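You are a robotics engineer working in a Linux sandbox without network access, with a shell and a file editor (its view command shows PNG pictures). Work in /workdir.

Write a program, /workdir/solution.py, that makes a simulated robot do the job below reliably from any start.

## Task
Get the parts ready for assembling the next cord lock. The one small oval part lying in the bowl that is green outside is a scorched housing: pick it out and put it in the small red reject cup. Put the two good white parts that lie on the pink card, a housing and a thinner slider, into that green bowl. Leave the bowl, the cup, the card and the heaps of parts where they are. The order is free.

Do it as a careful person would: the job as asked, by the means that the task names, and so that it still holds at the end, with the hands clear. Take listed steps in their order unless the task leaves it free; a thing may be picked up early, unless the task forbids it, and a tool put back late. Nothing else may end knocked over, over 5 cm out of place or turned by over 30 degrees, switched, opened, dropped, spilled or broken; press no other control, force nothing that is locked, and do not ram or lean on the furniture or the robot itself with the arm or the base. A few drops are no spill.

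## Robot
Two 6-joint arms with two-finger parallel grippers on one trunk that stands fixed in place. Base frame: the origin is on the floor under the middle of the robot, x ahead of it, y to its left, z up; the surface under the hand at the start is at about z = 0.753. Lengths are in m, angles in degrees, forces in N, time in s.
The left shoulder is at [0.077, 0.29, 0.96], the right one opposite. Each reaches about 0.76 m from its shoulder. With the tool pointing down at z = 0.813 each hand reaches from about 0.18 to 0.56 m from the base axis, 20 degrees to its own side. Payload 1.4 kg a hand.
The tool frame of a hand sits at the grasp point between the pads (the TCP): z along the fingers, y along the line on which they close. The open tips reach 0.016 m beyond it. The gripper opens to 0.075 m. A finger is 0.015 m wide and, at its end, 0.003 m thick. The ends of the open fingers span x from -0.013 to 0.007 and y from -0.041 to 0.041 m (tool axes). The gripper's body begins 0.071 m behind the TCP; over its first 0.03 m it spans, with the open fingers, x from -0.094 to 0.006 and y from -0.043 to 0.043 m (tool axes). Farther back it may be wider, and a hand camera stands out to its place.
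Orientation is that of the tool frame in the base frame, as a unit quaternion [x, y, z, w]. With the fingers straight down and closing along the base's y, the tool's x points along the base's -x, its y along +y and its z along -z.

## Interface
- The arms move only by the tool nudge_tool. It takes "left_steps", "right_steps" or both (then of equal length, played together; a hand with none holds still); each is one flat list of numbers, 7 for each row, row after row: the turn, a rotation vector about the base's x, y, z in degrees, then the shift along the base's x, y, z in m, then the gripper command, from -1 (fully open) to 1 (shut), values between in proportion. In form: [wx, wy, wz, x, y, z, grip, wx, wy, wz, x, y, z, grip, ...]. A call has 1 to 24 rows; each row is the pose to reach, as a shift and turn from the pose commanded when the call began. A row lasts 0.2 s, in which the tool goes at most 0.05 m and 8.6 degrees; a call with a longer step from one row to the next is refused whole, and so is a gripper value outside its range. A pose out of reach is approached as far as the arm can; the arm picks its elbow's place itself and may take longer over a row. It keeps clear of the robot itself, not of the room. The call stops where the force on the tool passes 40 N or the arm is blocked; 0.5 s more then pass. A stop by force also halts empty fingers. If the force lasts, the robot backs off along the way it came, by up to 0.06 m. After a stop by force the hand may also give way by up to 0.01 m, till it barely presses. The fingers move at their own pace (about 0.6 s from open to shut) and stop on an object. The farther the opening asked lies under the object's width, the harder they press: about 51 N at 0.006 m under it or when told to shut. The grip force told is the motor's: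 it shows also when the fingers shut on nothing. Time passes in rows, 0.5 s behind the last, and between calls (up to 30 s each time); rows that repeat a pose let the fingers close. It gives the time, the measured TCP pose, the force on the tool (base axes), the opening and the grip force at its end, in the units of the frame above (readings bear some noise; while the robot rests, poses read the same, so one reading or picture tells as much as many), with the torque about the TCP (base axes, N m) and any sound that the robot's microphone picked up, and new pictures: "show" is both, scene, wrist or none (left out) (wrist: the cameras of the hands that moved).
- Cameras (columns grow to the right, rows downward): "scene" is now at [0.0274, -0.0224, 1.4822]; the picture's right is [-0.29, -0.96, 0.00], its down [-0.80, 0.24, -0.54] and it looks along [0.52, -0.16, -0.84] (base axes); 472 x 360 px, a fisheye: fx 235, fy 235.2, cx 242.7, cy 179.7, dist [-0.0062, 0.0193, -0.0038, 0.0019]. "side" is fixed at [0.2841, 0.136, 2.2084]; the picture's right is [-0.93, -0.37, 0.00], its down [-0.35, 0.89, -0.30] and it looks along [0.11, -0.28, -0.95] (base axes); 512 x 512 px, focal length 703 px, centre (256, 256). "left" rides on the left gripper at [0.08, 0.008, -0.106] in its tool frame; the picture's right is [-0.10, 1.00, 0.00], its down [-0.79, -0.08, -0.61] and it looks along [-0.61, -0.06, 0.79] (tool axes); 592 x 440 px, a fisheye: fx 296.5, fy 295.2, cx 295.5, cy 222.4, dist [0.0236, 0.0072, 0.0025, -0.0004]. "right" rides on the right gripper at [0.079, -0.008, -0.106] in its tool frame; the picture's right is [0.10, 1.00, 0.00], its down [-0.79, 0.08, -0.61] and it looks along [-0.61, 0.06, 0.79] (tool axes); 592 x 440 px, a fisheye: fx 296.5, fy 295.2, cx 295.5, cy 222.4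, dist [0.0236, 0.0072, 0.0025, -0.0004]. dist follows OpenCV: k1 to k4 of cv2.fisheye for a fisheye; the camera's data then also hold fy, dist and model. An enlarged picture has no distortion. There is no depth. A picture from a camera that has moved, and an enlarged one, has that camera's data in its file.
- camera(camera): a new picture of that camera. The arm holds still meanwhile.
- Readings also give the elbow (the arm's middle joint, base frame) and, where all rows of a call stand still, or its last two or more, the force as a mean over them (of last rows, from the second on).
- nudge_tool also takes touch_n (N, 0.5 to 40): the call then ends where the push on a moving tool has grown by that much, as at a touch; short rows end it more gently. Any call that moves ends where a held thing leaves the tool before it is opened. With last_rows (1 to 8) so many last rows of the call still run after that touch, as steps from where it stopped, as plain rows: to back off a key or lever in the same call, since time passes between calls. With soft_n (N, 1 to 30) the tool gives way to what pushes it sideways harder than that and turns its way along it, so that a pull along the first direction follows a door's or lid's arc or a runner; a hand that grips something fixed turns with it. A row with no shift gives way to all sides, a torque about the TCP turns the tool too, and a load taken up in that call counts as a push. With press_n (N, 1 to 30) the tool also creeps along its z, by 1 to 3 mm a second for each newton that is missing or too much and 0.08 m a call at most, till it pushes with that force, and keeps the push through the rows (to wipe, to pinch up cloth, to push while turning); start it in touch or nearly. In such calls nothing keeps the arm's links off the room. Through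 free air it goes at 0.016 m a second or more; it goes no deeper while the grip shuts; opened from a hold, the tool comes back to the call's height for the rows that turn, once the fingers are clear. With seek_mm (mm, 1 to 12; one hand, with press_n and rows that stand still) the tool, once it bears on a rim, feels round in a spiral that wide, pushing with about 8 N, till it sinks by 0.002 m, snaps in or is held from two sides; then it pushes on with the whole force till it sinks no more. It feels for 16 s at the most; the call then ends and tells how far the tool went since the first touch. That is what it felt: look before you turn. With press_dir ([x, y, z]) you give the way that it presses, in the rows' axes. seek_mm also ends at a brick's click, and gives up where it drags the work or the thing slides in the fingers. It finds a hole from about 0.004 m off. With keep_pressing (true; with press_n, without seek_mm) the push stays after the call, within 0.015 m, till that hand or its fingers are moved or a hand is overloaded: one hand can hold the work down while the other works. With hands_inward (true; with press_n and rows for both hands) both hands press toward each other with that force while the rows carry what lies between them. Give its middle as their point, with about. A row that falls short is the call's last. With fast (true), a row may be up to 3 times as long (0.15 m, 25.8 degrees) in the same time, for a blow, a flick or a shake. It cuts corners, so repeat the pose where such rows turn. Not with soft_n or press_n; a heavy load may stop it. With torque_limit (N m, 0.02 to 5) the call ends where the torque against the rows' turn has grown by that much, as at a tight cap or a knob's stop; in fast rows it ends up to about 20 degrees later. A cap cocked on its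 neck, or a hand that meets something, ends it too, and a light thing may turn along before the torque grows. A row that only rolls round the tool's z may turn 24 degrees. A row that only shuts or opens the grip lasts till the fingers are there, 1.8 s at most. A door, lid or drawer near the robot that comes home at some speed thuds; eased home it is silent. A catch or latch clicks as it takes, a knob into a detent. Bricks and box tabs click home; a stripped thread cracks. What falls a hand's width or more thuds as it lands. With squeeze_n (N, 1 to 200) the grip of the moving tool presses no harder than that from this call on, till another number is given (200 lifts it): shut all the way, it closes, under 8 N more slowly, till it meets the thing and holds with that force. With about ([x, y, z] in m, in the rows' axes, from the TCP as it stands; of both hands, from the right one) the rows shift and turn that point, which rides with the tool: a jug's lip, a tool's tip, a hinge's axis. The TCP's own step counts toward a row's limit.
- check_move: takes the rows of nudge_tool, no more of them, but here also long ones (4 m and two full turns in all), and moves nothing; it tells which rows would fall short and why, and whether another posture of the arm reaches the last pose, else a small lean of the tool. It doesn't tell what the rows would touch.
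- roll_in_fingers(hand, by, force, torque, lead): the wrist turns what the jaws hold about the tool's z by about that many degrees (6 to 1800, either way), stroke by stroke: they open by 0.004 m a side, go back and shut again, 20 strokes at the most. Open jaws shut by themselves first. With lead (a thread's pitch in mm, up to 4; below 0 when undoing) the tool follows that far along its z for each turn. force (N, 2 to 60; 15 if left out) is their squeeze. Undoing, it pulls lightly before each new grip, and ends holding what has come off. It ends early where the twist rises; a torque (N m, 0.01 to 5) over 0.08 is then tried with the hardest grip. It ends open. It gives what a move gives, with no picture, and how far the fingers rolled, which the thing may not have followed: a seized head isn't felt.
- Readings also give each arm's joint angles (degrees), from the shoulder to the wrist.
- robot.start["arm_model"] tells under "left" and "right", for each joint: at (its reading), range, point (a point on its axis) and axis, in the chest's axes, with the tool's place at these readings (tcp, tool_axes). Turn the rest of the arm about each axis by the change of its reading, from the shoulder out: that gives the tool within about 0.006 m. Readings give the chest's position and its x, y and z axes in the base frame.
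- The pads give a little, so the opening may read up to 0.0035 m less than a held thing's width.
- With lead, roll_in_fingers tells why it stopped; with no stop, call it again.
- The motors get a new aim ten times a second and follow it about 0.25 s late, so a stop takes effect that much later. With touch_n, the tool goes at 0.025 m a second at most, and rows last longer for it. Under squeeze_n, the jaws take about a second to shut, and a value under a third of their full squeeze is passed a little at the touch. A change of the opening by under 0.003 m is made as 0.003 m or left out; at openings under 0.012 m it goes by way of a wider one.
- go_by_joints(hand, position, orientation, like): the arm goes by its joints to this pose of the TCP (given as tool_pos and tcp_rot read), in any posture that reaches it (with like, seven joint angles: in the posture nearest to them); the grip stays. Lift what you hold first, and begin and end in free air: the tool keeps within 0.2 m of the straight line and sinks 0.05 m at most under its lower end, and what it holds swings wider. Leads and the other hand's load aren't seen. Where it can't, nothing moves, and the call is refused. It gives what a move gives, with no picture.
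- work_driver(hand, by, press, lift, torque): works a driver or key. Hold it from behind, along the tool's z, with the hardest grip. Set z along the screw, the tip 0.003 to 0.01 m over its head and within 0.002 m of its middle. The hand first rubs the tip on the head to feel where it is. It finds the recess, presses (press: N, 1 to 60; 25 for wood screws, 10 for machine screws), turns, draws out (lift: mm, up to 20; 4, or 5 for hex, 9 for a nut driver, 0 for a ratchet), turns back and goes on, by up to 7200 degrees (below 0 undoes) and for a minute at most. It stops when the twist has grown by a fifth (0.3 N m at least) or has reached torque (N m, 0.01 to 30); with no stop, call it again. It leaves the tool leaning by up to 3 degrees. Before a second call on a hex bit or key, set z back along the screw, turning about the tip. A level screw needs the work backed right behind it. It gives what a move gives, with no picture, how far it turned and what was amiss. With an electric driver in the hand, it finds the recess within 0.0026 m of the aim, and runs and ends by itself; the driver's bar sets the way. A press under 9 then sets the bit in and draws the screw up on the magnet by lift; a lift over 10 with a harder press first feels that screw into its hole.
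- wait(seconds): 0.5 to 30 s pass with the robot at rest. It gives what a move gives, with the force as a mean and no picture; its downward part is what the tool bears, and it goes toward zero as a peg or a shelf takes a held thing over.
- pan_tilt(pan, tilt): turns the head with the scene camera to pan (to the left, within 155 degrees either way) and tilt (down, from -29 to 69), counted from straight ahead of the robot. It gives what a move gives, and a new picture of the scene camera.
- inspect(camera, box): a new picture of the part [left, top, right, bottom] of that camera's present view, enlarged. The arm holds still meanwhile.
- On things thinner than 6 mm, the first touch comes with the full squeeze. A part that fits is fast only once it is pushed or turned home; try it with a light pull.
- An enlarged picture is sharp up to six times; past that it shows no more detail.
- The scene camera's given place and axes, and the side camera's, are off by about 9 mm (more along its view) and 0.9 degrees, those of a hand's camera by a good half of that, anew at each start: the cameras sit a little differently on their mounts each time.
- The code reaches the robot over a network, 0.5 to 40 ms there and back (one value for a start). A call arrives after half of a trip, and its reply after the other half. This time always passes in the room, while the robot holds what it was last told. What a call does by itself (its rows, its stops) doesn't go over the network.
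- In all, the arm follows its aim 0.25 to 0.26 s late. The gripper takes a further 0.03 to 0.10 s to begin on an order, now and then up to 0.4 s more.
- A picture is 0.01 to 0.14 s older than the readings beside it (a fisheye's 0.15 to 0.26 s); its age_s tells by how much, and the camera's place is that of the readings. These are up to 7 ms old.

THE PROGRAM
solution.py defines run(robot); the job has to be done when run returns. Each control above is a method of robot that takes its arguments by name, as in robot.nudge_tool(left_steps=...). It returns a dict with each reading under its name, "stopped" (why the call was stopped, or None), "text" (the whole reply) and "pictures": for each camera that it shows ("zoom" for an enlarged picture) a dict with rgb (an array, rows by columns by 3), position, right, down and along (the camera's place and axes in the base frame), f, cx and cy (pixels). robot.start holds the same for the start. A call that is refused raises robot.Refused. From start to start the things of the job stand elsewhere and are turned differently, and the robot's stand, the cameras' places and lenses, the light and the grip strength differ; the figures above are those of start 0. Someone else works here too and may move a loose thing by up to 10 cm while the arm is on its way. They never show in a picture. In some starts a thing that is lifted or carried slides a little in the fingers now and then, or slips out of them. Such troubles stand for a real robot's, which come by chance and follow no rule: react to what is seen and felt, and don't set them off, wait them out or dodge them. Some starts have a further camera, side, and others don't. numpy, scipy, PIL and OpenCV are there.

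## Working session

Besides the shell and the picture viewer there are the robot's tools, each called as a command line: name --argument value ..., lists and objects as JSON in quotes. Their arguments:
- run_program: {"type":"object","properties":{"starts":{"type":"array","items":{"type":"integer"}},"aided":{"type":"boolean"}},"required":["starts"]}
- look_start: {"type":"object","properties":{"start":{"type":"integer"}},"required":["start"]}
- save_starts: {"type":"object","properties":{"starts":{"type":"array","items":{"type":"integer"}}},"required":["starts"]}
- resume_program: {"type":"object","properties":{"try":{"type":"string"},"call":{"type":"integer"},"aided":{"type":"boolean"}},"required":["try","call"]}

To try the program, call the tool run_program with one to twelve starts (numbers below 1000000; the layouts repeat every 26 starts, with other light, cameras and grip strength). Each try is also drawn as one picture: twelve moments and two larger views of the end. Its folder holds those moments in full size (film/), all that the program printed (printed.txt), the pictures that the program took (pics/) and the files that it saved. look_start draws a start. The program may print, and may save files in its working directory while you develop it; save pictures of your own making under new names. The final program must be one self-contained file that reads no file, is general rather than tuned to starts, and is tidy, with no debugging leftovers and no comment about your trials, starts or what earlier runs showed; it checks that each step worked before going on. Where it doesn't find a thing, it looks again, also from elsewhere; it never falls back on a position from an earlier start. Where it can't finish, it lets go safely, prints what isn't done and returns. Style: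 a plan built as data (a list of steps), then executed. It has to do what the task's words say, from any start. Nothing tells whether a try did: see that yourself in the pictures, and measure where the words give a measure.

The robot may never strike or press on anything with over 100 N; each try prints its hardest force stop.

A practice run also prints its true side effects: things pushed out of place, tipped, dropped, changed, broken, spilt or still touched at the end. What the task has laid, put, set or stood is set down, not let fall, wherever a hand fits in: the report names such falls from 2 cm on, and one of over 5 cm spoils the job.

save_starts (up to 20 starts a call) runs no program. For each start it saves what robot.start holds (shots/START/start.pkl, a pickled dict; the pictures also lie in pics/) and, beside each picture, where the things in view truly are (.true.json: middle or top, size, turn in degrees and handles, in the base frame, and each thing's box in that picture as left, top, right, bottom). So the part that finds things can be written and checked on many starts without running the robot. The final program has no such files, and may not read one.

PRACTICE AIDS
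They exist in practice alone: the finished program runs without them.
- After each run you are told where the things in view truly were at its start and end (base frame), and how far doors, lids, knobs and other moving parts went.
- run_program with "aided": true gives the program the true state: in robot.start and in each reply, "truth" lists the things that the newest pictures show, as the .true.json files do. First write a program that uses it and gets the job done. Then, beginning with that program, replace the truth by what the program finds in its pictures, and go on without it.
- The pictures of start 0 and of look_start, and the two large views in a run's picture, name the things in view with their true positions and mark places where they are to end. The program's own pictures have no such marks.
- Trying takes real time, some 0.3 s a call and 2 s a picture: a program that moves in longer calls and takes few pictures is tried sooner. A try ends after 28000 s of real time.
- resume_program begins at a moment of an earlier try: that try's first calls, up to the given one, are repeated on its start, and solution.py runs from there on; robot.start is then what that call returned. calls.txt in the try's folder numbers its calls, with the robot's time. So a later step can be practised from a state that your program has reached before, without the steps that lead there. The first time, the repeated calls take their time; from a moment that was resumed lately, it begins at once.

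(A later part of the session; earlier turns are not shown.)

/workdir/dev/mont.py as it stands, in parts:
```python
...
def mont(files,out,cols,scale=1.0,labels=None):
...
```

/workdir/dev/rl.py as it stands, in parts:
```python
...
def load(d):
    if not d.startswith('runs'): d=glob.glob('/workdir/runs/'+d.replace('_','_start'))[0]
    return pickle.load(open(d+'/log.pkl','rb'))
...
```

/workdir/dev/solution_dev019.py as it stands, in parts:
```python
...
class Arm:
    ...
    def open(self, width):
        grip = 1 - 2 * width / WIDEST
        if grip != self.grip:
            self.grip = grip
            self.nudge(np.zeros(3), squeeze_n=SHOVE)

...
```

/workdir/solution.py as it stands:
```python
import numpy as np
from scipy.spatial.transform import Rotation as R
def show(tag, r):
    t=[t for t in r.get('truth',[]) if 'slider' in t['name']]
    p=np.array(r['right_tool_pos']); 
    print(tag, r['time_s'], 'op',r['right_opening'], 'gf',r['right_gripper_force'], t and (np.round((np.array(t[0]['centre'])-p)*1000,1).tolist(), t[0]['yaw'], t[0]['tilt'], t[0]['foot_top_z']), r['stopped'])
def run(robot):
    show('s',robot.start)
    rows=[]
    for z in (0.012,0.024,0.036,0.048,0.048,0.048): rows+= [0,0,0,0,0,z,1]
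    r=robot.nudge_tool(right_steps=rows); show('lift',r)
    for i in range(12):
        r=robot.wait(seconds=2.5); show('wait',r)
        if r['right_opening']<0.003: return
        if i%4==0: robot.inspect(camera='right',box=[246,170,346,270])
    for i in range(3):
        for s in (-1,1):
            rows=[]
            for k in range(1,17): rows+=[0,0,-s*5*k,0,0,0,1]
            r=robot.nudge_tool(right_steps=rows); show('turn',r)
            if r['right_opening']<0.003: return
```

resume_program --try "019_start16" --call 134 --aided true

```text
start 16: the program ran to its end; ended at 219 s after 20 calls; force stops 0; side effects: none; picture: runs/020_start16/film.png
truly, at the start (base frame, m): scorched cord lock housing middle [0.43, 0.05, 0.761], turned 90.0 degrees; reject cup middle [0.414, -0.087, 0.768], turned -38.0 degrees; cord lock housing middle [0.53, -0.06, 0.754], turned 90.0 degrees; weighing bowl middle [0.43, 0.05, 0.775], turned 90.0 degrees; cord lock slider middle [0.531, -0.1, 0.753], turned 90.0 degrees; cord lock housing middle [0.77, -0.613, 0.768], turned 10.0 degrees; cord lock housing middle [0.745, -0.606, 0.766], turned -152.0 degrees; cord lock housing middle [0.77, -0.577, 0.763], turned 168.0 degrees; cord lock housing middle [0.759, -0.588, 0.769], turned 123.0 degrees; cord lock housing middle [0.783, -0.588, 0.767], turned 174.0 degrees; cord lock housing middle [0.742, -0.579, 0.765], turned 139.0 degrees; cord lock housing middle [0.712, -0.606, 0.759], turned -32.0 degrees; cord lock housing middle [0.731, -0.626, 0.766], turned -59.0 degrees; cord lock housing middle [0.764, -0.565, 0.77], turned 23.0 degrees; cord lock housing middle [0.752, -0.536, 0.757], turned -139.0 degrees; cord lock housing middle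 [0.742, -0.557, 0.76], turned 6.0 degrees
truly, at the end (base frame, m): scorched cord lock housing middle [0.424, -0.075, 0.761], turned 51.0 degrees; reject cup middle [0.415, -0.085, 0.768], turned -38.0 degrees; cord lock housing middle [0.436, 0.048, 0.761], turned 44.0 degrees; weighing bowl middle [0.43, 0.05, 0.775], turned 90.0 degrees; cord lock slider middle [0.519, -0.102, 0.753], turned 118.0 degrees; cord lock housing middle [0.77, -0.613, 0.768], turned 10.0 degrees; cord lock housing middle [0.745, -0.606, 0.766], turned -152.0 degrees; cord lock housing middle [0.77, -0.577, 0.763], turned 168.0 degrees; cord lock housing middle [0.759, -0.588, 0.769], turned 123.0 degrees; cord lock housing middle [0.783, -0.588, 0.767], turned 174.0 degrees; cord lock housing middle [0.742, -0.579, 0.765], turned 139.0 degrees; cord lock housing middle [0.712, -0.606, 0.759], turned -32.0 degrees; cord lock housing middle [0.731, -0.626, 0.766], turned -59.0 degrees; cord lock housing middle [0.764, -0.565, 0.77], turned 23.0 degrees; cord lock housing middle [0.752, -0.536, 0.757], turned -139.0 degrees; cord lock housing middle [0.742, -0.557, 0.76], turned 6.0 degrees
s 170.5 op 0.0137 gf 13.6 ([2.7, -0.6, -15.0], 90.0, 0, [0.751, 0.755]) None
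lift 172.2 op 0.0137 gf 13.5 ([2.7, -0.3, -17.2], 90.0, 2, [0.765, 0.77]) None
wait 175.2 op 0.0137 gf 13.8 ([2.7, -0.3, -17.2], 90.0, 2, [0.765, 0.77]) None
wait 178.2 op 0.0137 gf 13.7 ([2.7, -0.3, -17.2], 90.0, 2, [0.765, 0.77]) None
wait 181.2 op 0.0137 gf 13.9 ([2.7, -0.3, -17.2], 90.0, 2, [0.765, 0.77]) None
wait 184.2 op 0.0137 gf 13.2 ([2.7, -0.3, -17.2], 90.0, 2, [0.765, 0.77]) None
wait 187.2 op 0.0137 gf 13.9 ([2.7, -0.3, -17.2], 90.0, 2, [0.765, 0.77]) None
wait 190.3 op 0.0137 gf 14.0 ([2.7, -0.3, -17.2], 90.0, 2, [0.765, 0.77]) None
wait 193.3 op 0.0137 gf 13.5 ([2.7, -0.3, -17.2], 90.0, 2, [0.765, 0.77]) None
wait 196.3 op 0.0137 gf 13.9 ([2.7, -0.3, -17.2], 90.0, 2, [0.765, 0.77]) None
wait 199.3 op 0.0137 gf 13.8 ([2.7, -0.3, -17.2], 90.0, 2, [0.765, 0.77]) None
wait 202.3 op 0.0137 gf 14.4 ([2.7, -0.3, -17.2], 90.0, 2, [0.765, 0.77]) None
wait 205.3 op 0.0137 gf 13.7 ([2.7, -0.3, -17.2], 90.0, 2, [0.765, 0.77]) None
wait 208.3 op 0.0137 gf 14.0 ([2.7, -0.3, -17.2], 90.0, 2, [0.765, 0.77]) None
turn 210.8 op 0.0137 gf 13.8 ([5.4, 0.5, -17.9], 135.0, 2, [0.779, 0.784]) None
turn 213.9 op 0.0137 gf 14.1 ([1.6, 0.5, -15.9], 79.0, 1, [0.769, 0.773]) None
turn 217.0 op 0.0137 gf 13.1 ([5.5, 0.8, -16.6], 137.0, 2, [0.778, 0.783]) None
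turn 219.1 op 0.0 gf 1.5 ([-0.7, 0.0, -33.2], 118.0, 0, [0.751, 0.755]) stopped in row 7 (right hand): the held thing left the tool; the commanded pose is now the measured one
```

```bash
cd /workdir && cat > dev/y_creep.py <<'P'
import numpy as np, cv2, pickle
def run(robot):
    pics=[]
    def snap(r):
        z=robot.inspect(camera='right',box=[246,146,346,246])['pictures']['zoom']['rgb']; pics.append((r['time_s'],z))
    def show(tag, r):
        t=[t for t in r.get('truth',[]) if 'slider' in t['name']]
        p=np.array(r['right_tool_pos']); 
        print(tag, r['time_s'], 'op',r['right_opening'], 'gf',r['right_gripper_force'], t and (np.round((np.array(t[0]['centre'])-p)*1000,1).tolist(), t[0]['yaw'], t[0]['tilt']), r['stopped'] and 'LOST')
    snap(robot.start)
    if SQ: r=robot.nudge_tool(right_steps=[0,0,0,0,0,0,1]*2,squeeze_n=SQ); show('sq',r)
    rows=[]
    for z in (0.012,0.024,0.036,0.048,0.048,0.048): rows+= [0,0,0,0,0,z,1]
    r=robot.nudge_tool(right_steps=rows); show('lift',r); snap(r)
    for i in range(N):
        rows=[]
        for k in (1,2,3,2,1,0,0): rows+=[0,0,0,0,0.004*k,0,1]
        r=robot.nudge_tool(right_steps=rows); show('move',r); snap(r)
        if r['right_opening']<0.003: break
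    pickle.dump(pics,open('pics.pkl','wb'))
P
cp dev/y_creep.py solution.py; echo "SQ=0; N=16" >> solution.py
```

```text
(no output)
```

resume_program --try "019_start16" --call 134 --aided true

```text
start 16: the program ran to its end; ended at 203 s after 35 calls; force stops 0; side effects: slider in work is still touched; picture: runs/021_start16/film.png
truly, at the start (base frame, m): scorched cord lock housing middle [0.43, 0.05, 0.761], turned 90.0 degrees; reject cup middle [0.414, -0.087, 0.768], turned -38.0 degrees; cord lock housing middle [0.53, -0.06, 0.754], turned 90.0 degrees; weighing bowl middle [0.43, 0.05, 0.775], turned 90.0 degrees; cord lock slider middle [0.531, -0.1, 0.753], turned 90.0 degrees; cord lock housing middle [0.77, -0.613, 0.768], turned 10.0 degrees; cord lock housing middle [0.745, -0.606, 0.766], turned -152.0 degrees; cord lock housing middle [0.77, -0.577, 0.763], turned 168.0 degrees; cord lock housing middle [0.759, -0.588, 0.769], turned 123.0 degrees; cord lock housing middle [0.783, -0.588, 0.767], turned 174.0 degrees; cord lock housing middle [0.742, -0.579, 0.765], turned 139.0 degrees; cord lock housing middle [0.712, -0.606, 0.759], turned -32.0 degrees; cord lock housing middle [0.731, -0.626, 0.766], turned -59.0 degrees; cord lock housing middle [0.764, -0.565, 0.77], turned 23.0 degrees; cord lock housing middle [0.752, -0.536, 0.757], turned -139.0 degrees; cord lock housing middle [0.742, -0.557, 0.76], turned 6.0 degrees
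truly, at the end (base frame, m): scorched cord lock housing middle [0.424, -0.075, 0.761], turned 51.0 degrees; reject cup middle [0.415, -0.085, 0.768], turned -38.0 degrees; cord lock housing middle [0.436, 0.048, 0.761], turned 44.0 degrees; weighing bowl middle [0.43, 0.05, 0.775], turned 90.0 degrees; cord lock slider middle [0.525, -0.095, 0.775], turned 90.0 degrees; cord lock housing middle [0.77, -0.613, 0.768], turned 10.0 degrees; cord lock housing middle [0.745, -0.606, 0.766], turned -152.0 degrees; cord lock housing middle [0.77, -0.577, 0.763], turned 168.0 degrees; cord lock housing middle [0.759, -0.588, 0.769], turned 123.0 degrees; cord lock housing middle [0.783, -0.588, 0.767], turned 174.0 degrees; cord lock housing middle [0.742, -0.579, 0.765], turned 139.0 degrees; cord lock housing middle [0.712, -0.606, 0.759], turned -32.0 degrees; cord lock housing middle [0.731, -0.626, 0.766], turned -59.0 degrees; cord lock housing middle [0.764, -0.565, 0.77], turned 23.0 degrees; cord lock housing middle [0.752, -0.536, 0.757], turned -139.0 degrees; cord lock housing middle [0.742, -0.557, 0.76], turned 6.0 degrees
lift 172.3 op 0.0137 gf 13.5 ([2.6, -0.8, -16.6], 90.0, 2) None
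move 174.2 op 0.0137 gf 14.5 ([1.3, 2.0, -16.0], 90.0, 2) None
move 176.1 op 0.0137 gf 14.3 ([1.0, 1.7, -16.2], 90.0, 1) None
move 178.0 op 0.0137 gf 14.4 ([1.2, 1.9, -16.3], 90.0, 1) None
move 180.0 op 0.0137 gf 13.8 ([1.6, 2.2, -16.0], 90.0, 1) None
move 181.9 op 0.0137 gf 13.9 ([1.6, 2.4, -16.6], 90.0, 1) None
move 183.8 op 0.0137 gf 13.7 ([1.3, 1.9, -16.8], 90.0, 1) None
move 185.7 op 0.0137 gf 14.1 ([1.4, 1.9, -16.3], 90.0, 1) None
move 187.7 op 0.0137 gf 13.9 ([0.8, 1.8, -16.4], 90.0, 1) None
move 189.6 op 0.0137 gf 14.0 ([1.6, 2.2, -16.5], 90.0, 1) None
move 191.5 op 0.0137 gf 14.5 ([0.5, 1.4, -16.3], 90.0, 1) None
move 193.4 op 0.0137 gf 14.1 ([1.2, 2.0, -16.9], 90.0, 1) None
move 195.4 op 0.0137 gf 13.5 ([1.1, 1.9, -16.2], 90.0, 1) None
move 197.3 op 0.0137 gf 13.2 ([1.9, 2.0, -16.4], 90.0, 1) None
move 199.2 op 0.0137 gf 13.4 ([0.8, 2.1, -16.6], 90.0, 1) None
move 201.2 op 0.0137 gf 14.2 ([0.8, 1.9, -16.6], 90.0, 1) None
move 203.1 op 0.0137 gf 14.0 ([1.3, 2.0, -15.7], 90.0, 1) None
```

```bash
cd /workdir && cat dev/mont.py; cat > dev/t_creep.py <<'P'
import sys,pickle,cv2,numpy as np
sys.path.insert(0,'dev'); from mont import mont
P=pickle.load(open(f'runs/{sys.argv[1]}/pics.pkl','rb'))
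print(P[0][1].shape)
idx=[int(a) for a in sys.argv[2:]] or list(range(len(P)))
h,w=P[0][1].shape[:2]
mont([P[i][1][h//5:-h//5,w//5:-w//5,::-1].copy() for i in idx],'dev/m1.png',3,1.5,[P[i][0] for i in idx])
P
python dev/t_creep.py 021_start16 0 1 2 6 12 17
```

```text
import sys,cv2,numpy as np
def mont(files,out,cols,scale=1.0,labels=None):
    ims=[cv2.imread(f) if isinstance(f,str) else f for f in files]
    ims=[cv2.resize(i,None,fx=scale,fy=scale,interpolation=cv2.INTER_AREA if scale<1 else cv2.INTER_CUBIC) for i in ims]
    h=max(i.shape[0] for i in ims); w=max(i.shape[1] for i in ims)
    rows=(len(ims)+cols-1)//cols
    M=np.zeros((rows*h,cols*w,3),np.uint8)
    for k,i in enumerate(ims):
        r,c=divmod(k,cols); M[r*h:r*h+i.shape[0],c*w:c*w+i.shape[1]]=i
        if labels: cv2.putText(M,str(labels[k]),(c*w+3,r*h+16),0,0.55,(0,255,255),1,cv2.LINE_AA)
    cv2.imwrite(out,M)
if __name__=='__main__':
    out,cols,scale=sys.argv[1],int(sys.argv[2]),float(sys.argv[3])
    mont(sys.argv[4:],out,cols,scale,[ '/'.join(f.split('/')[-3::2]) for f in sys.argv[4:]])
(592, 592, 3)
```

View /workdir/dev/m1.png

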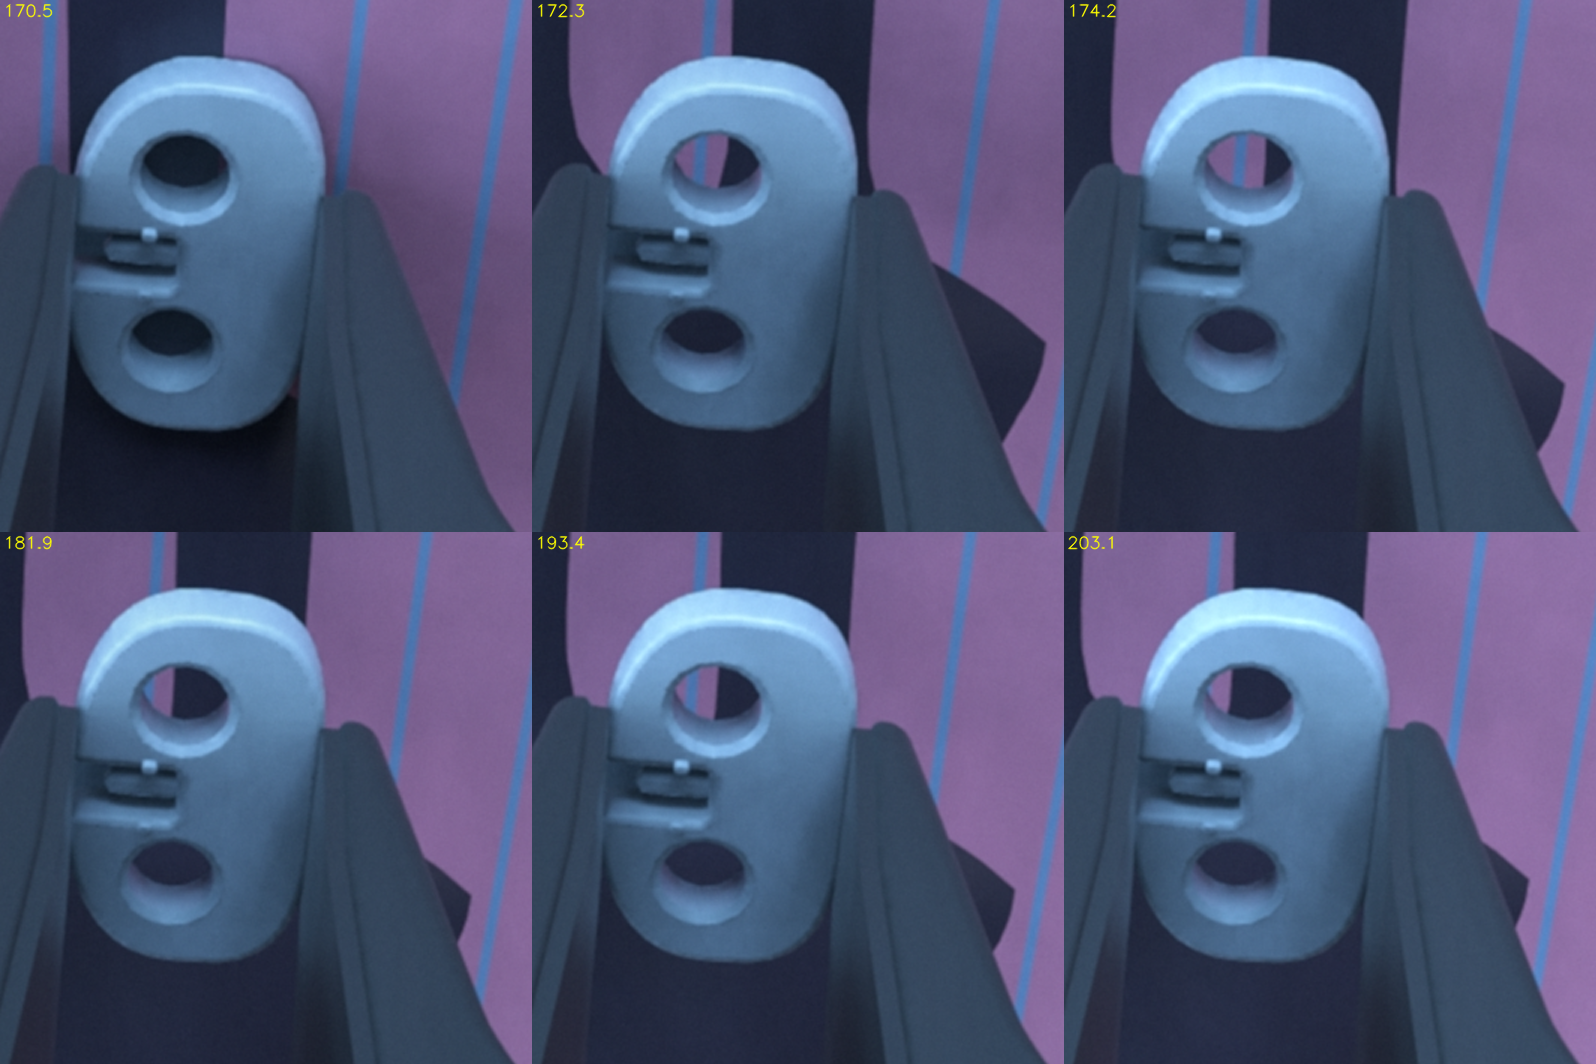

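```bash
cd /workdir && cat > dev/y_creep.py <<'P'
import numpy as np, cv2, pickle
def run(robot):
    pics=[]
    def snap(r):
        z=robot.inspect(camera='right',box=[246,146,346,246])['pictures']['zoom']['rgb']; pics.append((r['time_s'],z))
    def show(tag, r):
        t=[t for t in r.get('truth',[]) if 'slider' in t['name']]
        p=np.array(r['right_tool_pos']); 
        print(tag, r['time_s'], 'op',r['right_opening'], 'gf',r['right_gripper_force'], t and (np.round((np.array(t[0]['centre'])-p)*1000).tolist(), t[0]['yaw'], t[0]['tilt']), np.round(r['right_joint angles']).astype(int), r['stopped'] and 'LOST')
    snap(robot.start)
    if SQ: r=robot.nudge_tool(right_steps=[0,0,0,0,0,0,1]*2,squeeze_n=SQ); show('sq',r)
    rows=[]
    for z in (0.012,0.024,0.036,0.048,0.048,0.048): rows+= [0,0,0,0,0,z,1]
    r=robot.nudge_tool(right_steps=rows); show('lift',r); snap(r)
    for tw,sh,n in MOVES:
        rows=[]
        for k in range(1,n+1): rows+=[*(np.array(tw)*k/n).tolist(),*(np.array(sh)*k/n/1000).tolist(),1]
        r=robot.nudge_tool(right_steps=rows); show('move',r); snap(r)
        if r['right_opening']<0.003: break
    pickle.dump(pics,open('pics.pkl','wb'))
P
cp dev/y_creep.py solution.py; echo "SQ=0; Z=(0,0,0); MOVES=[(Z,(-70,-40,0),8),(Z,(70,40,0),8)]*2+[(Z,(-70,-40,0),8)]+[((0,0,80),Z,16),((0,0,-80),Z,16)]*4" >> solution.py
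```

```text
(no output)
```

resume_program --try "019_start16" --call 134 --aided true

```text
start 16: the program ran to its end; ended at 174 s after 5 calls; force stops 0; side effects: none; picture: runs/022_start16/film.png
truly, at the start (base frame, m): scorched cord lock housing middle [0.43, 0.05, 0.761], turned 90.0 degrees; reject cup middle [0.414, -0.087, 0.768], turned -38.0 degrees; cord lock housing middle [0.53, -0.06, 0.754], turned 90.0 degrees; weighing bowl middle [0.43, 0.05, 0.775], turned 90.0 degrees; cord lock slider middle [0.531, -0.1, 0.753], turned 90.0 degrees; cord lock housing middle [0.77, -0.613, 0.768], turned 10.0 degrees; cord lock housing middle [0.745, -0.606, 0.766], turned -152.0 degrees; cord lock housing middle [0.77, -0.577, 0.763], turned 168.0 degrees; cord lock housing middle [0.759, -0.588, 0.769], turned 123.0 degrees; cord lock housing middle [0.783, -0.588, 0.767], turned 174.0 degrees; cord lock housing middle [0.742, -0.579, 0.765], turned 139.0 degrees; cord lock housing middle [0.712, -0.606, 0.759], turned -32.0 degrees; cord lock housing middle [0.731, -0.626, 0.766], turned -59.0 degrees; cord lock housing middle [0.764, -0.565, 0.77], turned 23.0 degrees; cord lock housing middle [0.752, -0.536, 0.757], turned -139.0 degrees; cord lock housing middle [0.742, -0.557, 0.76], turned 6.0 degrees
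truly, at the end (base frame, m): scorched cord lock housing middle [0.424, -0.075, 0.761], turned 51.0 degrees; reject cup middle [0.415, -0.085, 0.768], turned -38.0 degrees; cord lock housing middle [0.436, 0.048, 0.761], turned 44.0 degrees; weighing bowl middle [0.43, 0.05, 0.775], turned 90.0 degrees; cord lock slider middle [0.491, -0.113, 0.753], turned 89.0 degrees; cord lock housing middle [0.77, -0.613, 0.768], turned 10.0 degrees; cord lock housing middle [0.745, -0.606, 0.766], turned -152.0 degrees; cord lock housing middle [0.77, -0.577, 0.763], turned 168.0 degrees; cord lock housing middle [0.759, -0.588, 0.769], turned 123.0 degrees; cord lock housing middle [0.783, -0.588, 0.767], turned 174.0 degrees; cord lock housing middle [0.742, -0.579, 0.765], turned 139.0 degrees; cord lock housing middle [0.712, -0.606, 0.759], turned -32.0 degrees; cord lock housing middle [0.731, -0.626, 0.766], turned -59.0 degrees; cord lock housing middle [0.764, -0.565, 0.77], turned 23.0 degrees; cord lock housing middle [0.752, -0.536, 0.757], turned -139.0 degrees; cord lock housing middle [0.742, -0.557, 0.76], turned 6.0 degrees
lift 172.2 op 0.0137 gf 13.5 ([2.0, -1.0, -17.0], 90.0, 2) [ 18  64   0  52  68  89 105] None
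move 174.3 op 0.0 gf 7.9 ([18.0, 13.0, -35.0], 89.0, 9) [ 17  49   0  80  55  89 104] LOST
```

```bash
cd /workdir && cat > dev/t_shift.py <<'P'
import sys,pickle,cv2,numpy as np
P=pickle.load(open(f'runs/{sys.argv[1]}/pics.pkl','rb'))
g=lambda im: cv2.GaussianBlur(im[...,1].astype(np.float32),(0,0),1.0)
ref=g(P[1][1]); mask=np.zeros(ref.shape,np.uint8)
b=cv2.GaussianBlur(P[1][1].astype(np.float32),(0,0),2)
mask[(b[...,1]>np.percentile(b[200:400,200:330,1],35))&(b[...,1]>b[...,0])]=255
mask[:130]=0; mask[460:]=0; mask[:,:150]=0; mask[:,400:]=0
mask=cv2.erode(mask,np.ones((3,3)))
for t,im in P:
    try:
        cc,W=cv2.findTransformECC(ref,g(im),np.eye(2,3,dtype=np.float32),cv2.MOTION_EUCLIDEAN,(3,100,1e-6),mask,1)
        c=np.array([260,290,1]); print(t,np.round((W@c-c[:2])/12.2,3),round(np.degrees(W[1,0]),2),round(cc,3))
    except cv2.error: print(t,'-')
P
python dev/t_shift.py 021_start16; cp dev/y_creep.py solution.py; echo "SQ=0; Z=(0,0,0); MOVES=([(Z,(-17.5,-10,0),6)]*4+[(Z,(17.5,10,0),6)]*4)*2" >> solution.py
```

```text
170.5 [0.009 0.07 ] 0.95 0.956
172.3 [0. 0.] -0.0 1.0
174.2 [ 0.004 -0.008] -0.04 0.998
176.1 [ 0.005 -0.01 ] -0.17 0.997
178.0 [ 0.005 -0.01 ] -0.05 0.997
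180.0 [-0.016 -0.023] -0.33 0.996
181.9 [ 0.054 -0.047] -1.46 0.987
183.8 [ 0.002 -0.018] 0.01 0.996
185.7 [ 0.049 -0.046] -1.48 0.985
187.7 [ 0.029 -0.012] -0.13 0.997
189.6 [ 0.009 -0.017] -0.24 0.996
191.5 [ 0.01  -0.007] -0.17 0.997
193.4 [-0.005 -0.011] -0.19 0.996
195.4 [ 0.008 -0.029] -0.54 0.995
197.3 [ 0.004 -0.016] -0.04 0.997
199.2 [ 0.009 -0.007] -0.21 0.997
201.2 [-0.021 -0.014] -0.34 0.971
203.1 [ 0.017 -0.031] -1.03 0.976
```

resume_program --try "019_start16" --call 134 --aided true

```text
start 16: the program ran to its end; ended at 200 s after 35 calls; force stops 0; side effects: slider in work is still touched; picture: runs/023_start16/film.png
truly, at the start (base frame, m): scorched cord lock housing middle [0.43, 0.05, 0.761], turned 90.0 degrees; reject cup middle [0.414, -0.087, 0.768], turned -38.0 degrees; cord lock housing middle [0.53, -0.06, 0.754], turned 90.0 degrees; weighing bowl middle [0.43, 0.05, 0.775], turned 90.0 degrees; cord lock slider middle [0.531, -0.1, 0.753], turned 90.0 degrees; cord lock housing middle [0.77, -0.613, 0.768], turned 10.0 degrees; cord lock housing middle [0.745, -0.606, 0.766], turned -152.0 degrees; cord lock housing middle [0.77, -0.577, 0.763], turned 168.0 degrees; cord lock housing middle [0.759, -0.588, 0.769], turned 123.0 degrees; cord lock housing middle [0.783, -0.588, 0.767], turned 174.0 degrees; cord lock housing middle [0.742, -0.579, 0.765], turned 139.0 degrees; cord lock housing middle [0.712, -0.606, 0.759], turned -32.0 degrees; cord lock housing middle [0.731, -0.626, 0.766], turned -59.0 degrees; cord lock housing middle [0.764, -0.565, 0.77], turned 23.0 degrees; cord lock housing middle [0.752, -0.536, 0.757], turned -139.0 degrees; cord lock housing middle [0.742, -0.557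, 0.76], turned 6.0 degrees
truly, at the end (base frame, m): scorched cord lock housing middle [0.424, -0.075, 0.761], turned 51.0 degrees; reject cup middle [0.415, -0.085, 0.768], turned -38.0 degrees; cord lock housing middle [0.436, 0.048, 0.761], turned 44.0 degrees; weighing bowl middle [0.43, 0.05, 0.775], turned 90.0 degrees; cord lock slider middle [0.53, -0.1, 0.783], turned 90.0 degrees; cord lock housing middle [0.77, -0.613, 0.768], turned 10.0 degrees; cord lock housing middle [0.745, -0.606, 0.766], turned -152.0 degrees; cord lock housing middle [0.77, -0.577, 0.763], turned 168.0 degrees; cord lock housing middle [0.759, -0.588, 0.769], turned 123.0 degrees; cord lock housing middle [0.783, -0.588, 0.767], turned 174.0 degrees; cord lock housing middle [0.742, -0.579, 0.765], turned 139.0 degrees; cord lock housing middle [0.712, -0.606, 0.759], turned -32.0 degrees; cord lock housing middle [0.731, -0.626, 0.766], turned -59.0 degrees; cord lock housing middle [0.764, -0.565, 0.77], turned 23.0 degrees; cord lock housing middle [0.752, -0.536, 0.757], turned -139.0 degrees; cord lock housing middle [0.742, -0.557, 0.76], turned 6.0 degrees
lift 172.3 op 0.0137 gf 13.5 ([3.0, -1.0, -17.0], 90.0, 2) [ 18  64   0  52  68  89 105] None
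move 174.0 op 0.0137 gf 14.5 ([1.0, 2.0, -16.0], 90.0, 1) [ 18  58   0  63  62  89 105] None
move 175.7 op 0.0137 gf 14.1 ([2.0, 1.0, -16.0], 90.0, 1) [ 17  53   0  73  58  89 105] None
move 177.4 op 0.0137 gf 14.1 ([2.0, 2.0, -16.0], 90.0, 1) [ 17  48   0  81  54  89 104] None
move 179.2 op 0.0137 gf 13.6 ([2.0, 2.0, -16.0], 90.0, 1) [ 16  44   0  88  51  89 104] None
move 180.9 op 0.0137 gf 14.4 ([3.0, -0.0, -15.0], 90.0, 0) [ 16  46   0  82  53  89 104] None
move 182.6 op 0.0137 gf 13.5 ([4.0, -1.0, -15.0], 90.0, 0) [ 17  51   0  74  57  89 104] None
move 184.4 op 0.0137 gf 13.9 ([3.0, -0.0, -15.0], 90.0, 0) [ 18  56   0  64  62  89 105] None
move 186.1 op 0.0137 gf 14.0 ([3.0, -1.0, -16.0], 90.0, 0) [ 18  62   0  53  67  89 105] None
move 187.8 op 0.0137 gf 14.2 ([1.0, 1.0, -17.0], 90.0, 2) [ 18  58   0  63  62  89 105] None
move 189.6 op 0.0137 gf 13.9 ([1.0, 2.0, -17.0], 90.0, 1) [ 18  52   0  73  58  89 105] None
move 191.3 op 0.0137 gf 14.1 ([2.0, 1.0, -16.0], 90.0, 1) [ 17  48   0  81  54  89 104] None
move 193.0 op 0.0137 gf 14.2 ([2.0, 2.0, -15.0], 90.0, 1) [ 16  44   0  88  51  89 104] None
move 194.7 op 0.0137 gf 14.4 ([3.0, -1.0, -14.0], 90.0, 0) [ 16  46   0  82  53  89 104] None
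move 196.5 op 0.0137 gf 13.6 ([3.0, -0.0, -15.0], 90.0, 0) [ 17  51   0  74  57  89 104] None
move 198.2 op 0.0137 gf 14.3 ([3.0, -1.0, -15.0], 90.0, 0) [ 18  56   0  64  62  89 105] None
move 199.9 op 0.0137 gf 13.9 ([3.0, 0.0, -16.0], 90.0, 0) [ 18  62   0  53  67  89 105] None
```

```bash
cd /workdir && python dev/t_shift.py 023_start16 | awk '{printf "%s | ", $0} END {print ""}'; sed -i "s/if 'slider' in t\['name'\]/if t['name']==NAME and t['centre'][1]>-0.3/" dev/y_creep.py; cp dev/y_creep.py solution.py; echo "NAME='cord lock housing'; SQ=0; Z=(0,0,0); MOVES=[((0,0,0),(0,0,50),4)]+[(Z,(-100,-40,0),7),(Z,(100,40,0),7)]*8" >> solution.py
```

```text
170.5 [0.009 0.07 ] 0.95 0.956 | 172.3 [0. 0.] -0.0 1.0 | 174.0 [ 0.034 -0.008] -0.09 0.982 | 175.7 [0.016 0.042] 0.86 0.956 | 177.4 [0.032 0.066] 1.36 0.943 | 179.2 [0.013 0.145] 2.82 0.88 | 180.9 [0.036 0.017] 0.49 0.97 | 182.6 [-0.019  0.009] 1.38 0.978 | 184.4 [ 0.012 -0.012] -0.17 0.972 | 186.1 [ 0.015 -0.037] -0.55 0.973 | 187.8 [-0.011  0.004] 0.1 0.982 | 189.6 [0.018 0.047] 1.06 0.953 | 191.3 [0.03  0.063] 1.28 0.945 | 193.0 [0.005 0.137] 2.71 0.894 | 194.7 [-0.023  0.014] 0.27 0.97 | 196.5 [ 0.057 -0.006] -0.04 0.97 | 198.2 [ 0.014 -0.015] -0.17 0.972 | 199.9 [ 0.014 -0.036] -0.54 0.973 | 
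```

resume_program --try "019_start16" --call 74 --aided true

```text
start 16: the program ran to its end; ended at 128 s after 35 calls; force stops 0; side effects: cord lock housing was let fall 4 cm into its place; picture: runs/024_start16/film.png
truly, at the start (base frame, m): scorched cord lock housing middle [0.43, 0.05, 0.761], turned 90.0 degrees; reject cup middle [0.414, -0.087, 0.768], turned -38.0 degrees; cord lock housing middle [0.53, -0.06, 0.754], turned 90.0 degrees; weighing bowl middle [0.43, 0.05, 0.775], turned 90.0 degrees; cord lock slider middle [0.531, -0.1, 0.753], turned 90.0 degrees; cord lock housing middle [0.77, -0.613, 0.768], turned 10.0 degrees; cord lock housing middle [0.745, -0.606, 0.766], turned -152.0 degrees; cord lock housing middle [0.77, -0.577, 0.763], turned 168.0 degrees; cord lock housing middle [0.759, -0.588, 0.769], turned 123.0 degrees; cord lock housing middle [0.783, -0.588, 0.767], turned 174.0 degrees; cord lock housing middle [0.742, -0.579, 0.765], turned 139.0 degrees; cord lock housing middle [0.712, -0.606, 0.759], turned -32.0 degrees; cord lock housing middle [0.731, -0.626, 0.766], turned -59.0 degrees; cord lock housing middle [0.764, -0.565, 0.77], turned 23.0 degrees; cord lock housing middle [0.752, -0.536, 0.757], turned -139.0 degrees; cord lock housing middle [0.742, -0.557, 0.76], turned 6.0 degrees
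truly, at the end (base frame, m): scorched cord lock housing middle [0.424, -0.075, 0.761], turned 51.0 degrees; reject cup middle [0.415, -0.085, 0.768], turned -38.0 degrees; cord lock housing middle [0.471, -0.073, 0.753], turned 54.0 degrees; weighing bowl middle [0.43, 0.05, 0.775], turned 90.0 degrees; cord lock slider middle [0.531, -0.1, 0.753], turned 90.0 degrees; cord lock housing middle [0.77, -0.613, 0.768], turned 10.0 degrees; cord lock housing middle [0.745, -0.606, 0.766], turned -152.0 degrees; cord lock housing middle [0.77, -0.577, 0.763], turned 168.0 degrees; cord lock housing middle [0.759, -0.588, 0.769], turned 123.0 degrees; cord lock housing middle [0.783, -0.588, 0.767], turned 174.0 degrees; cord lock housing middle [0.742, -0.579, 0.765], turned 139.0 degrees; cord lock housing middle [0.712, -0.606, 0.759], turned -32.0 degrees; cord lock housing middle [0.731, -0.626, 0.766], turned -59.0 degrees; cord lock housing middle [0.764, -0.565, 0.77], turned 23.0 degrees; cord lock housing middle [0.752, -0.536, 0.757], turned -139.0 degrees; cord lock housing middle [0.742, -0.557, 0.76], turned 6.0 degrees
lift 97.3 op 0.0162 gf 13.1 ([-4.0, -3.0, -16.0], 90.0, 2) [ 25  68   0  44  61  71 -60] None
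move 98.7 op 0.0162 gf 13.6 ([-4.0, -3.0, -15.0], 90.0, 2) [ 25  67   0  33  72  71 -60] None
move 100.6 op 0.0162 gf 13.2 ([-3.0, -4.0, -15.0], 90.0, 1) [ 26  35   0  89  47  71 -60] None
move 102.5 op 0.0162 gf 13.8 ([-2.0, 0.0, -12.0], 90.0, 0) [ 26  66   0  32  73  71 -60] None
move 104.5 op 0.0162 gf 12.6 ([-3.0, -4.0, -15.0], 89.0, 1) [ 26  35   0  90  47  71 -60] None
move 106.4 op 0.0162 gf 13.4 ([-0.0, 1.0, -11.0], 89.0, 2) [ 26  67   0  31  73  71 -60] None
move 108.3 op 0.0158 gf 12.7 ([-2.0, -4.0, -15.0], 89.0, 1) [ 26  35   0  89  47  71 -60] None
move 110.2 op 0.0162 gf 13.4 ([-2.0, 0.0, -12.0], 89.0, 2) [ 26  66   0  32  73  71 -60] None
move 112.2 op 0.0158 gf 13.6 ([-3.0, -3.0, -16.0], 89.0, 1) [ 26  35   0  90  47  71 -60] None
move 114.1 op 0.0155 gf 10.8 ([-1.0, -1.0, -12.0], 83.0, 3) [ 26  66   0  32  73  71 -60] None
move 116.0 op 0.0151 gf 8.9 ([-4.0, -6.0, -16.0], 82.0, 3) [ 26  35   0  90  46  71 -60] None
move 117.9 op 0.0151 gf 8.4 ([-0.0, -2.0, -10.0], 82.0, 5) [ 26  67   0  30  74  71 -60] None
move 119.9 op 0.0151 gf 9.3 ([-3.0, -6.0, -16.0], 82.0, 3) [ 26  35   0  90  46  71 -60] None
move 121.8 op 0.0151 gf 9.1 ([-1.0, -2.0, -12.0], 82.0, 5) [ 26  66   0  31  73  71 -60] None
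move 123.7 op 0.0151 gf 9.0 ([-4.0, -6.0, -16.0], 82.0, 3) [ 26  35   0  90  47  71 -60] None
move 125.7 op 0.0151 gf 8.6 ([-2.0, -3.0, -14.0], 80.0, 7) [ 26  66   0  32  73  71 -60] None
move 127.6 op 0.0 gf 13.9 ([-0.0, 10.0, -88.0], 54.0, 180) [ 26  45   0  74  53  71 -60] LOST
```

```bash
cd /workdir && python dev/t_shift.py 024_start16; python dev/t_creep.py 024_start16 1 3 5 7 9 10 11 14 17
```

```text
95.6 [-0.049 -0.025] 0.09 0.833
97.3 [ 0. -0.] -0.0 1.0
98.7 [-1.095 -0.066] -50.26 0.501
100.6 -
102.5 -
104.5 -
106.4 -
108.3 -
110.2 -
112.2 -
114.1 -
116.0 [-2.676 -4.024] 44.03 0.586
117.9 -
119.9 [-2.432 -3.976] 42.27 0.566
121.8 -
123.7 [-2.8   -4.001] 44.1 0.585
125.7 [-12.03  -19.932] -40.82 0.749
127.6 -
(592, 592, 3)
```

View /workdir/dev/m1.png

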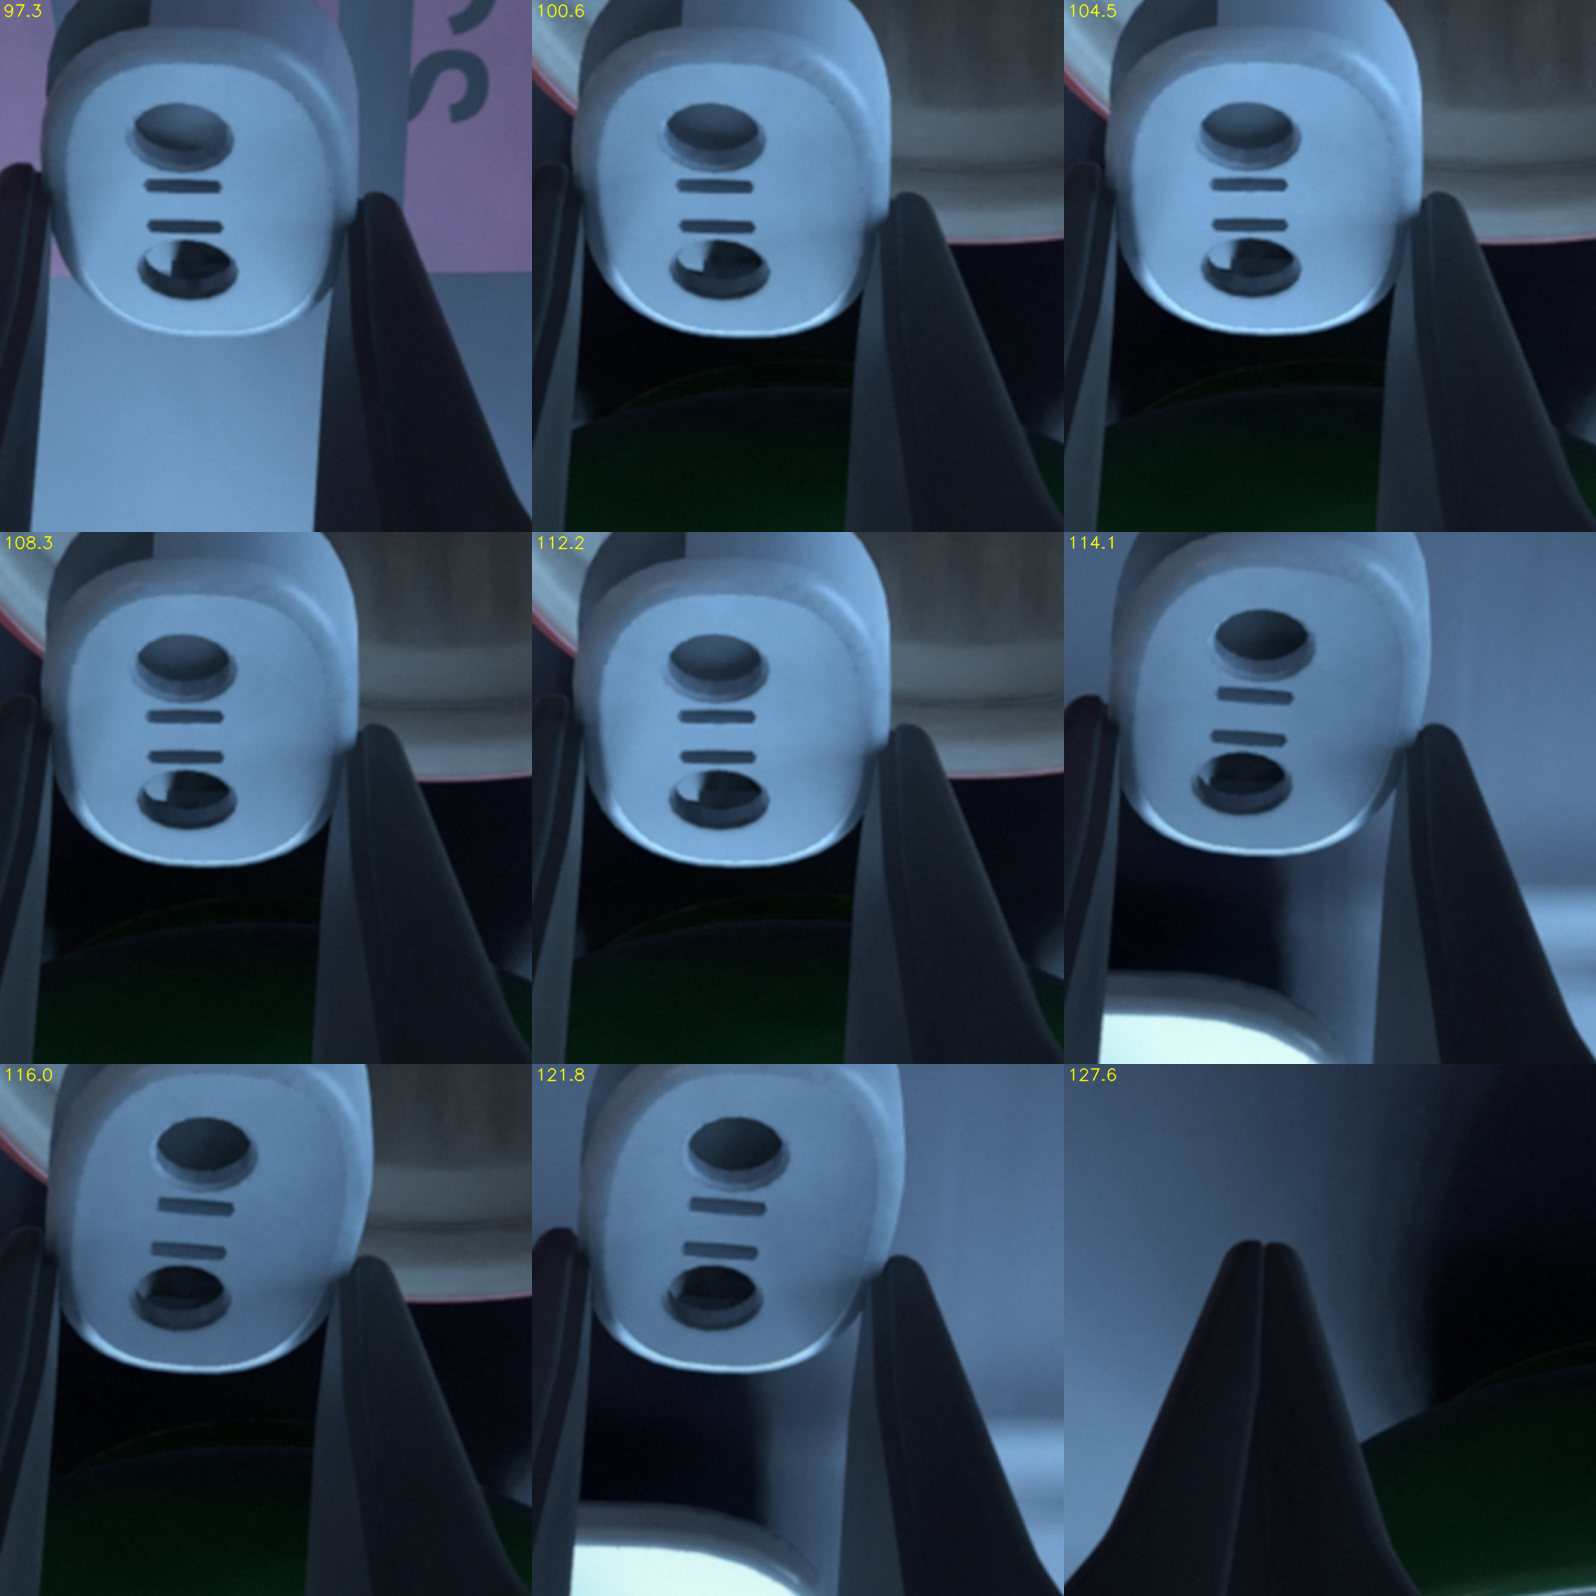

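```bash
cd /workdir && cat dev/x_lean.py; python - <<'P'
import json,glob
for s in range(26):
    T=json.load(open(glob.glob(f'shots/{s}/pics/*scene.true.json')[0])) if glob.glob(f'shots/{s}/pics/*scene.true.json') else None
    if T is None: print(s,glob.glob(f'shots/{s}/*')); break
    T=T if isinstance(T,list) else T.get('things',T)
    d={}
    for t in T:
        d.setdefault(t['name'],t['centre'][:2])
    print(s,d.get('weighing bowl'),d.get('reject cup'),d.get('cord lock slider'), end=' ; ' if s%2==0 else '\n')
P
```

```text
def rel(job, spot):
    a = job.arm
    return mm(spin(spot.xy - (a.position + a.rotation @ HEEL)[:2], -np.arctan2(*(-a.rotation[1::-1, 0]))))
def trial(job, lean, quarter, press, sq, ahead=0, where=(0, 0)):
    arm = job.arm
    spot = job.spots[SLIDER]
    if distance(spot.xy, job.places[CARD]) > 0.055: spot = replace(spot, level=TABLE)
    opts = [o for o in grasp_options(spot, []) if abs(o[1] - abs(lean) * DEG) < 0.01 and (o[2] > 0.035) == bool(quarter)]
    opts = [(y, lean * DEG, o, c) for y, l, o, c in opts]
    g = best_stance(arm, spot, opts, job.places, job.neighbours)
    if g is None: g = best_stance(arm, spot, [(y, l + 5 * DEG, o, c) for y, l, o, c in opts], job.places, job.neighbours)
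    if g is None: return print('no stance', lean, quarter)
    g = replace(g, offset=heading(g.yaw) * ahead / 1000)
    note('TRIAL', st(g))
    arm.open(g.opening)
    if np.linalg.norm(arm.miss(g.pose(spot.xy, spot.stop))[1]) > 12 * DEG or distance(arm.position, spot.xy) > 0.03 or arm.tip_height > HOVER - 0.02:
        arm.travel(g.pose(spot.xy, HOVER)); job.look(); spot = replace(job.sight(spot, 0.04), level=spot.level)
    n = len([t for t in TXT if 'TOUCH' in t])
    spot = job.straddle(spot, g); job.spots[SLIDER] = spot; load = Load(spot, g)
    out = [f'L{g.lean / DEG:.0f} q{quarter} p{press} sq{sq} a{ahead} n{len([t for t in TXT if "TOUCH" in t]) - n} at {np.round((spot.xy - job.places[CARD][:2]) * 1000)} rel {rel(job, spot)} roll {np.arcsin(arm.rotation[2, 1]) / DEG:.1f}']
    try:
        z = arm.position[2]
        if press:
            arm.nudge(-UP * press / 1000); out.append('sank %.1f %s' % ((z - arm.position[2]) * 1000, rel(job, job.track(spot))))
        out.append('Fz %.0f' % arm.reading('contact_force')[2])
        if sq < 0: arm.open(load.width + sq / 1000)
        else: arm.grip = 1.0; arm.nudge(np.zeros(3), squeeze_n=sq)
        out.append('%.1f/%.1f' % (arm.opening * 1000, arm.reading('gripper_force')))
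        t = job.track(spot); out.append('%s %.0f' % (rel(job, t), (t.yaw - spot.yaw) / DEG) if t is not spot else 'unseen')
        if arm.opening > 0.005 and arm.reading('gripper_force') > 0.8:
            arm.nudge(UP * (0.02 + press / 1000), pace=0.004); out.append('h%.0f %.1f' % ((arm.tip_height - CLOTH) * 1000, arm.opening * 1000))
            arm.lift(spot.stop + 0.02); out.append('up %.1f/%.1f' % (arm.opening * 1000, arm.reading('gripper_force')))
            arm.nudge(np.array([-0.02, 0.0, 0.0]), (0, 0, 0.15)); arm.nudge(np.array([0.02, 0.0, 0.0]), (0, 0, -0.15))
            arm.reply = job.robot.wait(seconds=10); out.append('moved %.1f/%.1f' % (arm.opening * 1000, arm.reading('gripper_force')))
            if arm.opening > 0.005 and arm.reading('gripper_force') > 0.8:
                if job.places[CARD][0] > 0.6: arm.shut(); arm.reply = job.robot.wait(seconds=5); out.append('shut %.1f' % (arm.opening * 1000))
                spot = replace(spot, xy=job.places[CARD][:2] + np.array(where) / 1000)
                arm.settle(g.pose(spot.xy, spot.stop + 0.015), 0.005)
                arm.touch_down(g.pose(spot.xy, spot.stop)); out.append('OK')
    except Mishap as e:
        out.append('LOST')
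    print(' | '.join(out))
    arm.open(g.opening); arm.lift(spot.stop + 0.025)
    job.spots[SLIDER] = job.sight(spot, 0.03)
def _run(robot):
    job = Job(robot); job.survey(); job.go_look(job.places[CARD], job.places[CARD]); job.calibrate(); job.locate(SLIDER, CARD, CARD)
    for t in TRIALS[0 if job.places[CARD][0] < 0.6 else 1]:
        try: trial(job, *t)
        except Mishap as e: print(t, e); job.recover(); job.locate(SLIDER, CARD, CARD)
0 [0.43, 0.05] [0.309, -0.125] [0.531, -0.1] ; 1 [0.43, 0.1] [0.397, -0.163] [0.531, -0.05]
2 [0.43, 0.05] [0.333, -0.137] [0.531, -0.1] ; 3 [0.43, 0.05] [0.425, -0.214] [0.531, -0.1]
4 [0.38, 0.05] [0.33, -0.107] [0.481, -0.1] ; 5 [0.38, 0.1] [0.31, -0.154] [0.481, -0.05]
6 [0.38, 0.0] [0.376, -0.176] [0.481, -0.15] ; 7 [0.48, 0.0] [0.436, -0.176] [0.581, -0.15]
8 [0.43, 0.0] [0.467, -0.279] [0.531, -0.15] ; 9 [0.38, 0.1] [0.265, -0.17] [0.481, -0.05]
10 [0.43, 0.1] [0.333, -0.08] [0.531, -0.05] ; 11 [0.53, 0.15] [0.442, -0.133] [0.631, 0.0]
12 [0.43, 0.05] [0.355, -0.105] [0.531, -0.1] ; 13 [0.38, 0.1] [0.295, -0.07] [0.481, -0.05]
14 [0.43, 0.0] [0.362, -0.23] [0.531, -0.15] ; 15 [0.43, 0.05] [0.309, -0.111] [0.531, -0.1]
16 [0.43, 0.05] [0.414, -0.087] [0.531, -0.1] ; 17 [0.43, 0.05] [0.438, -0.142] [0.531, -0.1]
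18 [0.43, 0.05] [0.304, -0.1] [0.531, -0.1] ; 19 [0.339, -0.269] [0.202, -0.214] [0.305, -0.446]
20 [0.48, 0.05] [0.399, -0.175] [0.581, -0.1] ; 21 [0.43, 0.1] [0.384, -0.036] [0.531, -0.05]
22 [0.38, 0.1] [0.395, -0.189] [0.481, -0.05] ; 23 [0.43, 0.05] [0.289, -0.164] [0.531, -0.1]
24 [0.43, 0.05] [0.377, -0.082] [0.531, -0.1] ; 25 [0.48, 0.05] [0.385, -0.108] [0.581, -0.1]
```

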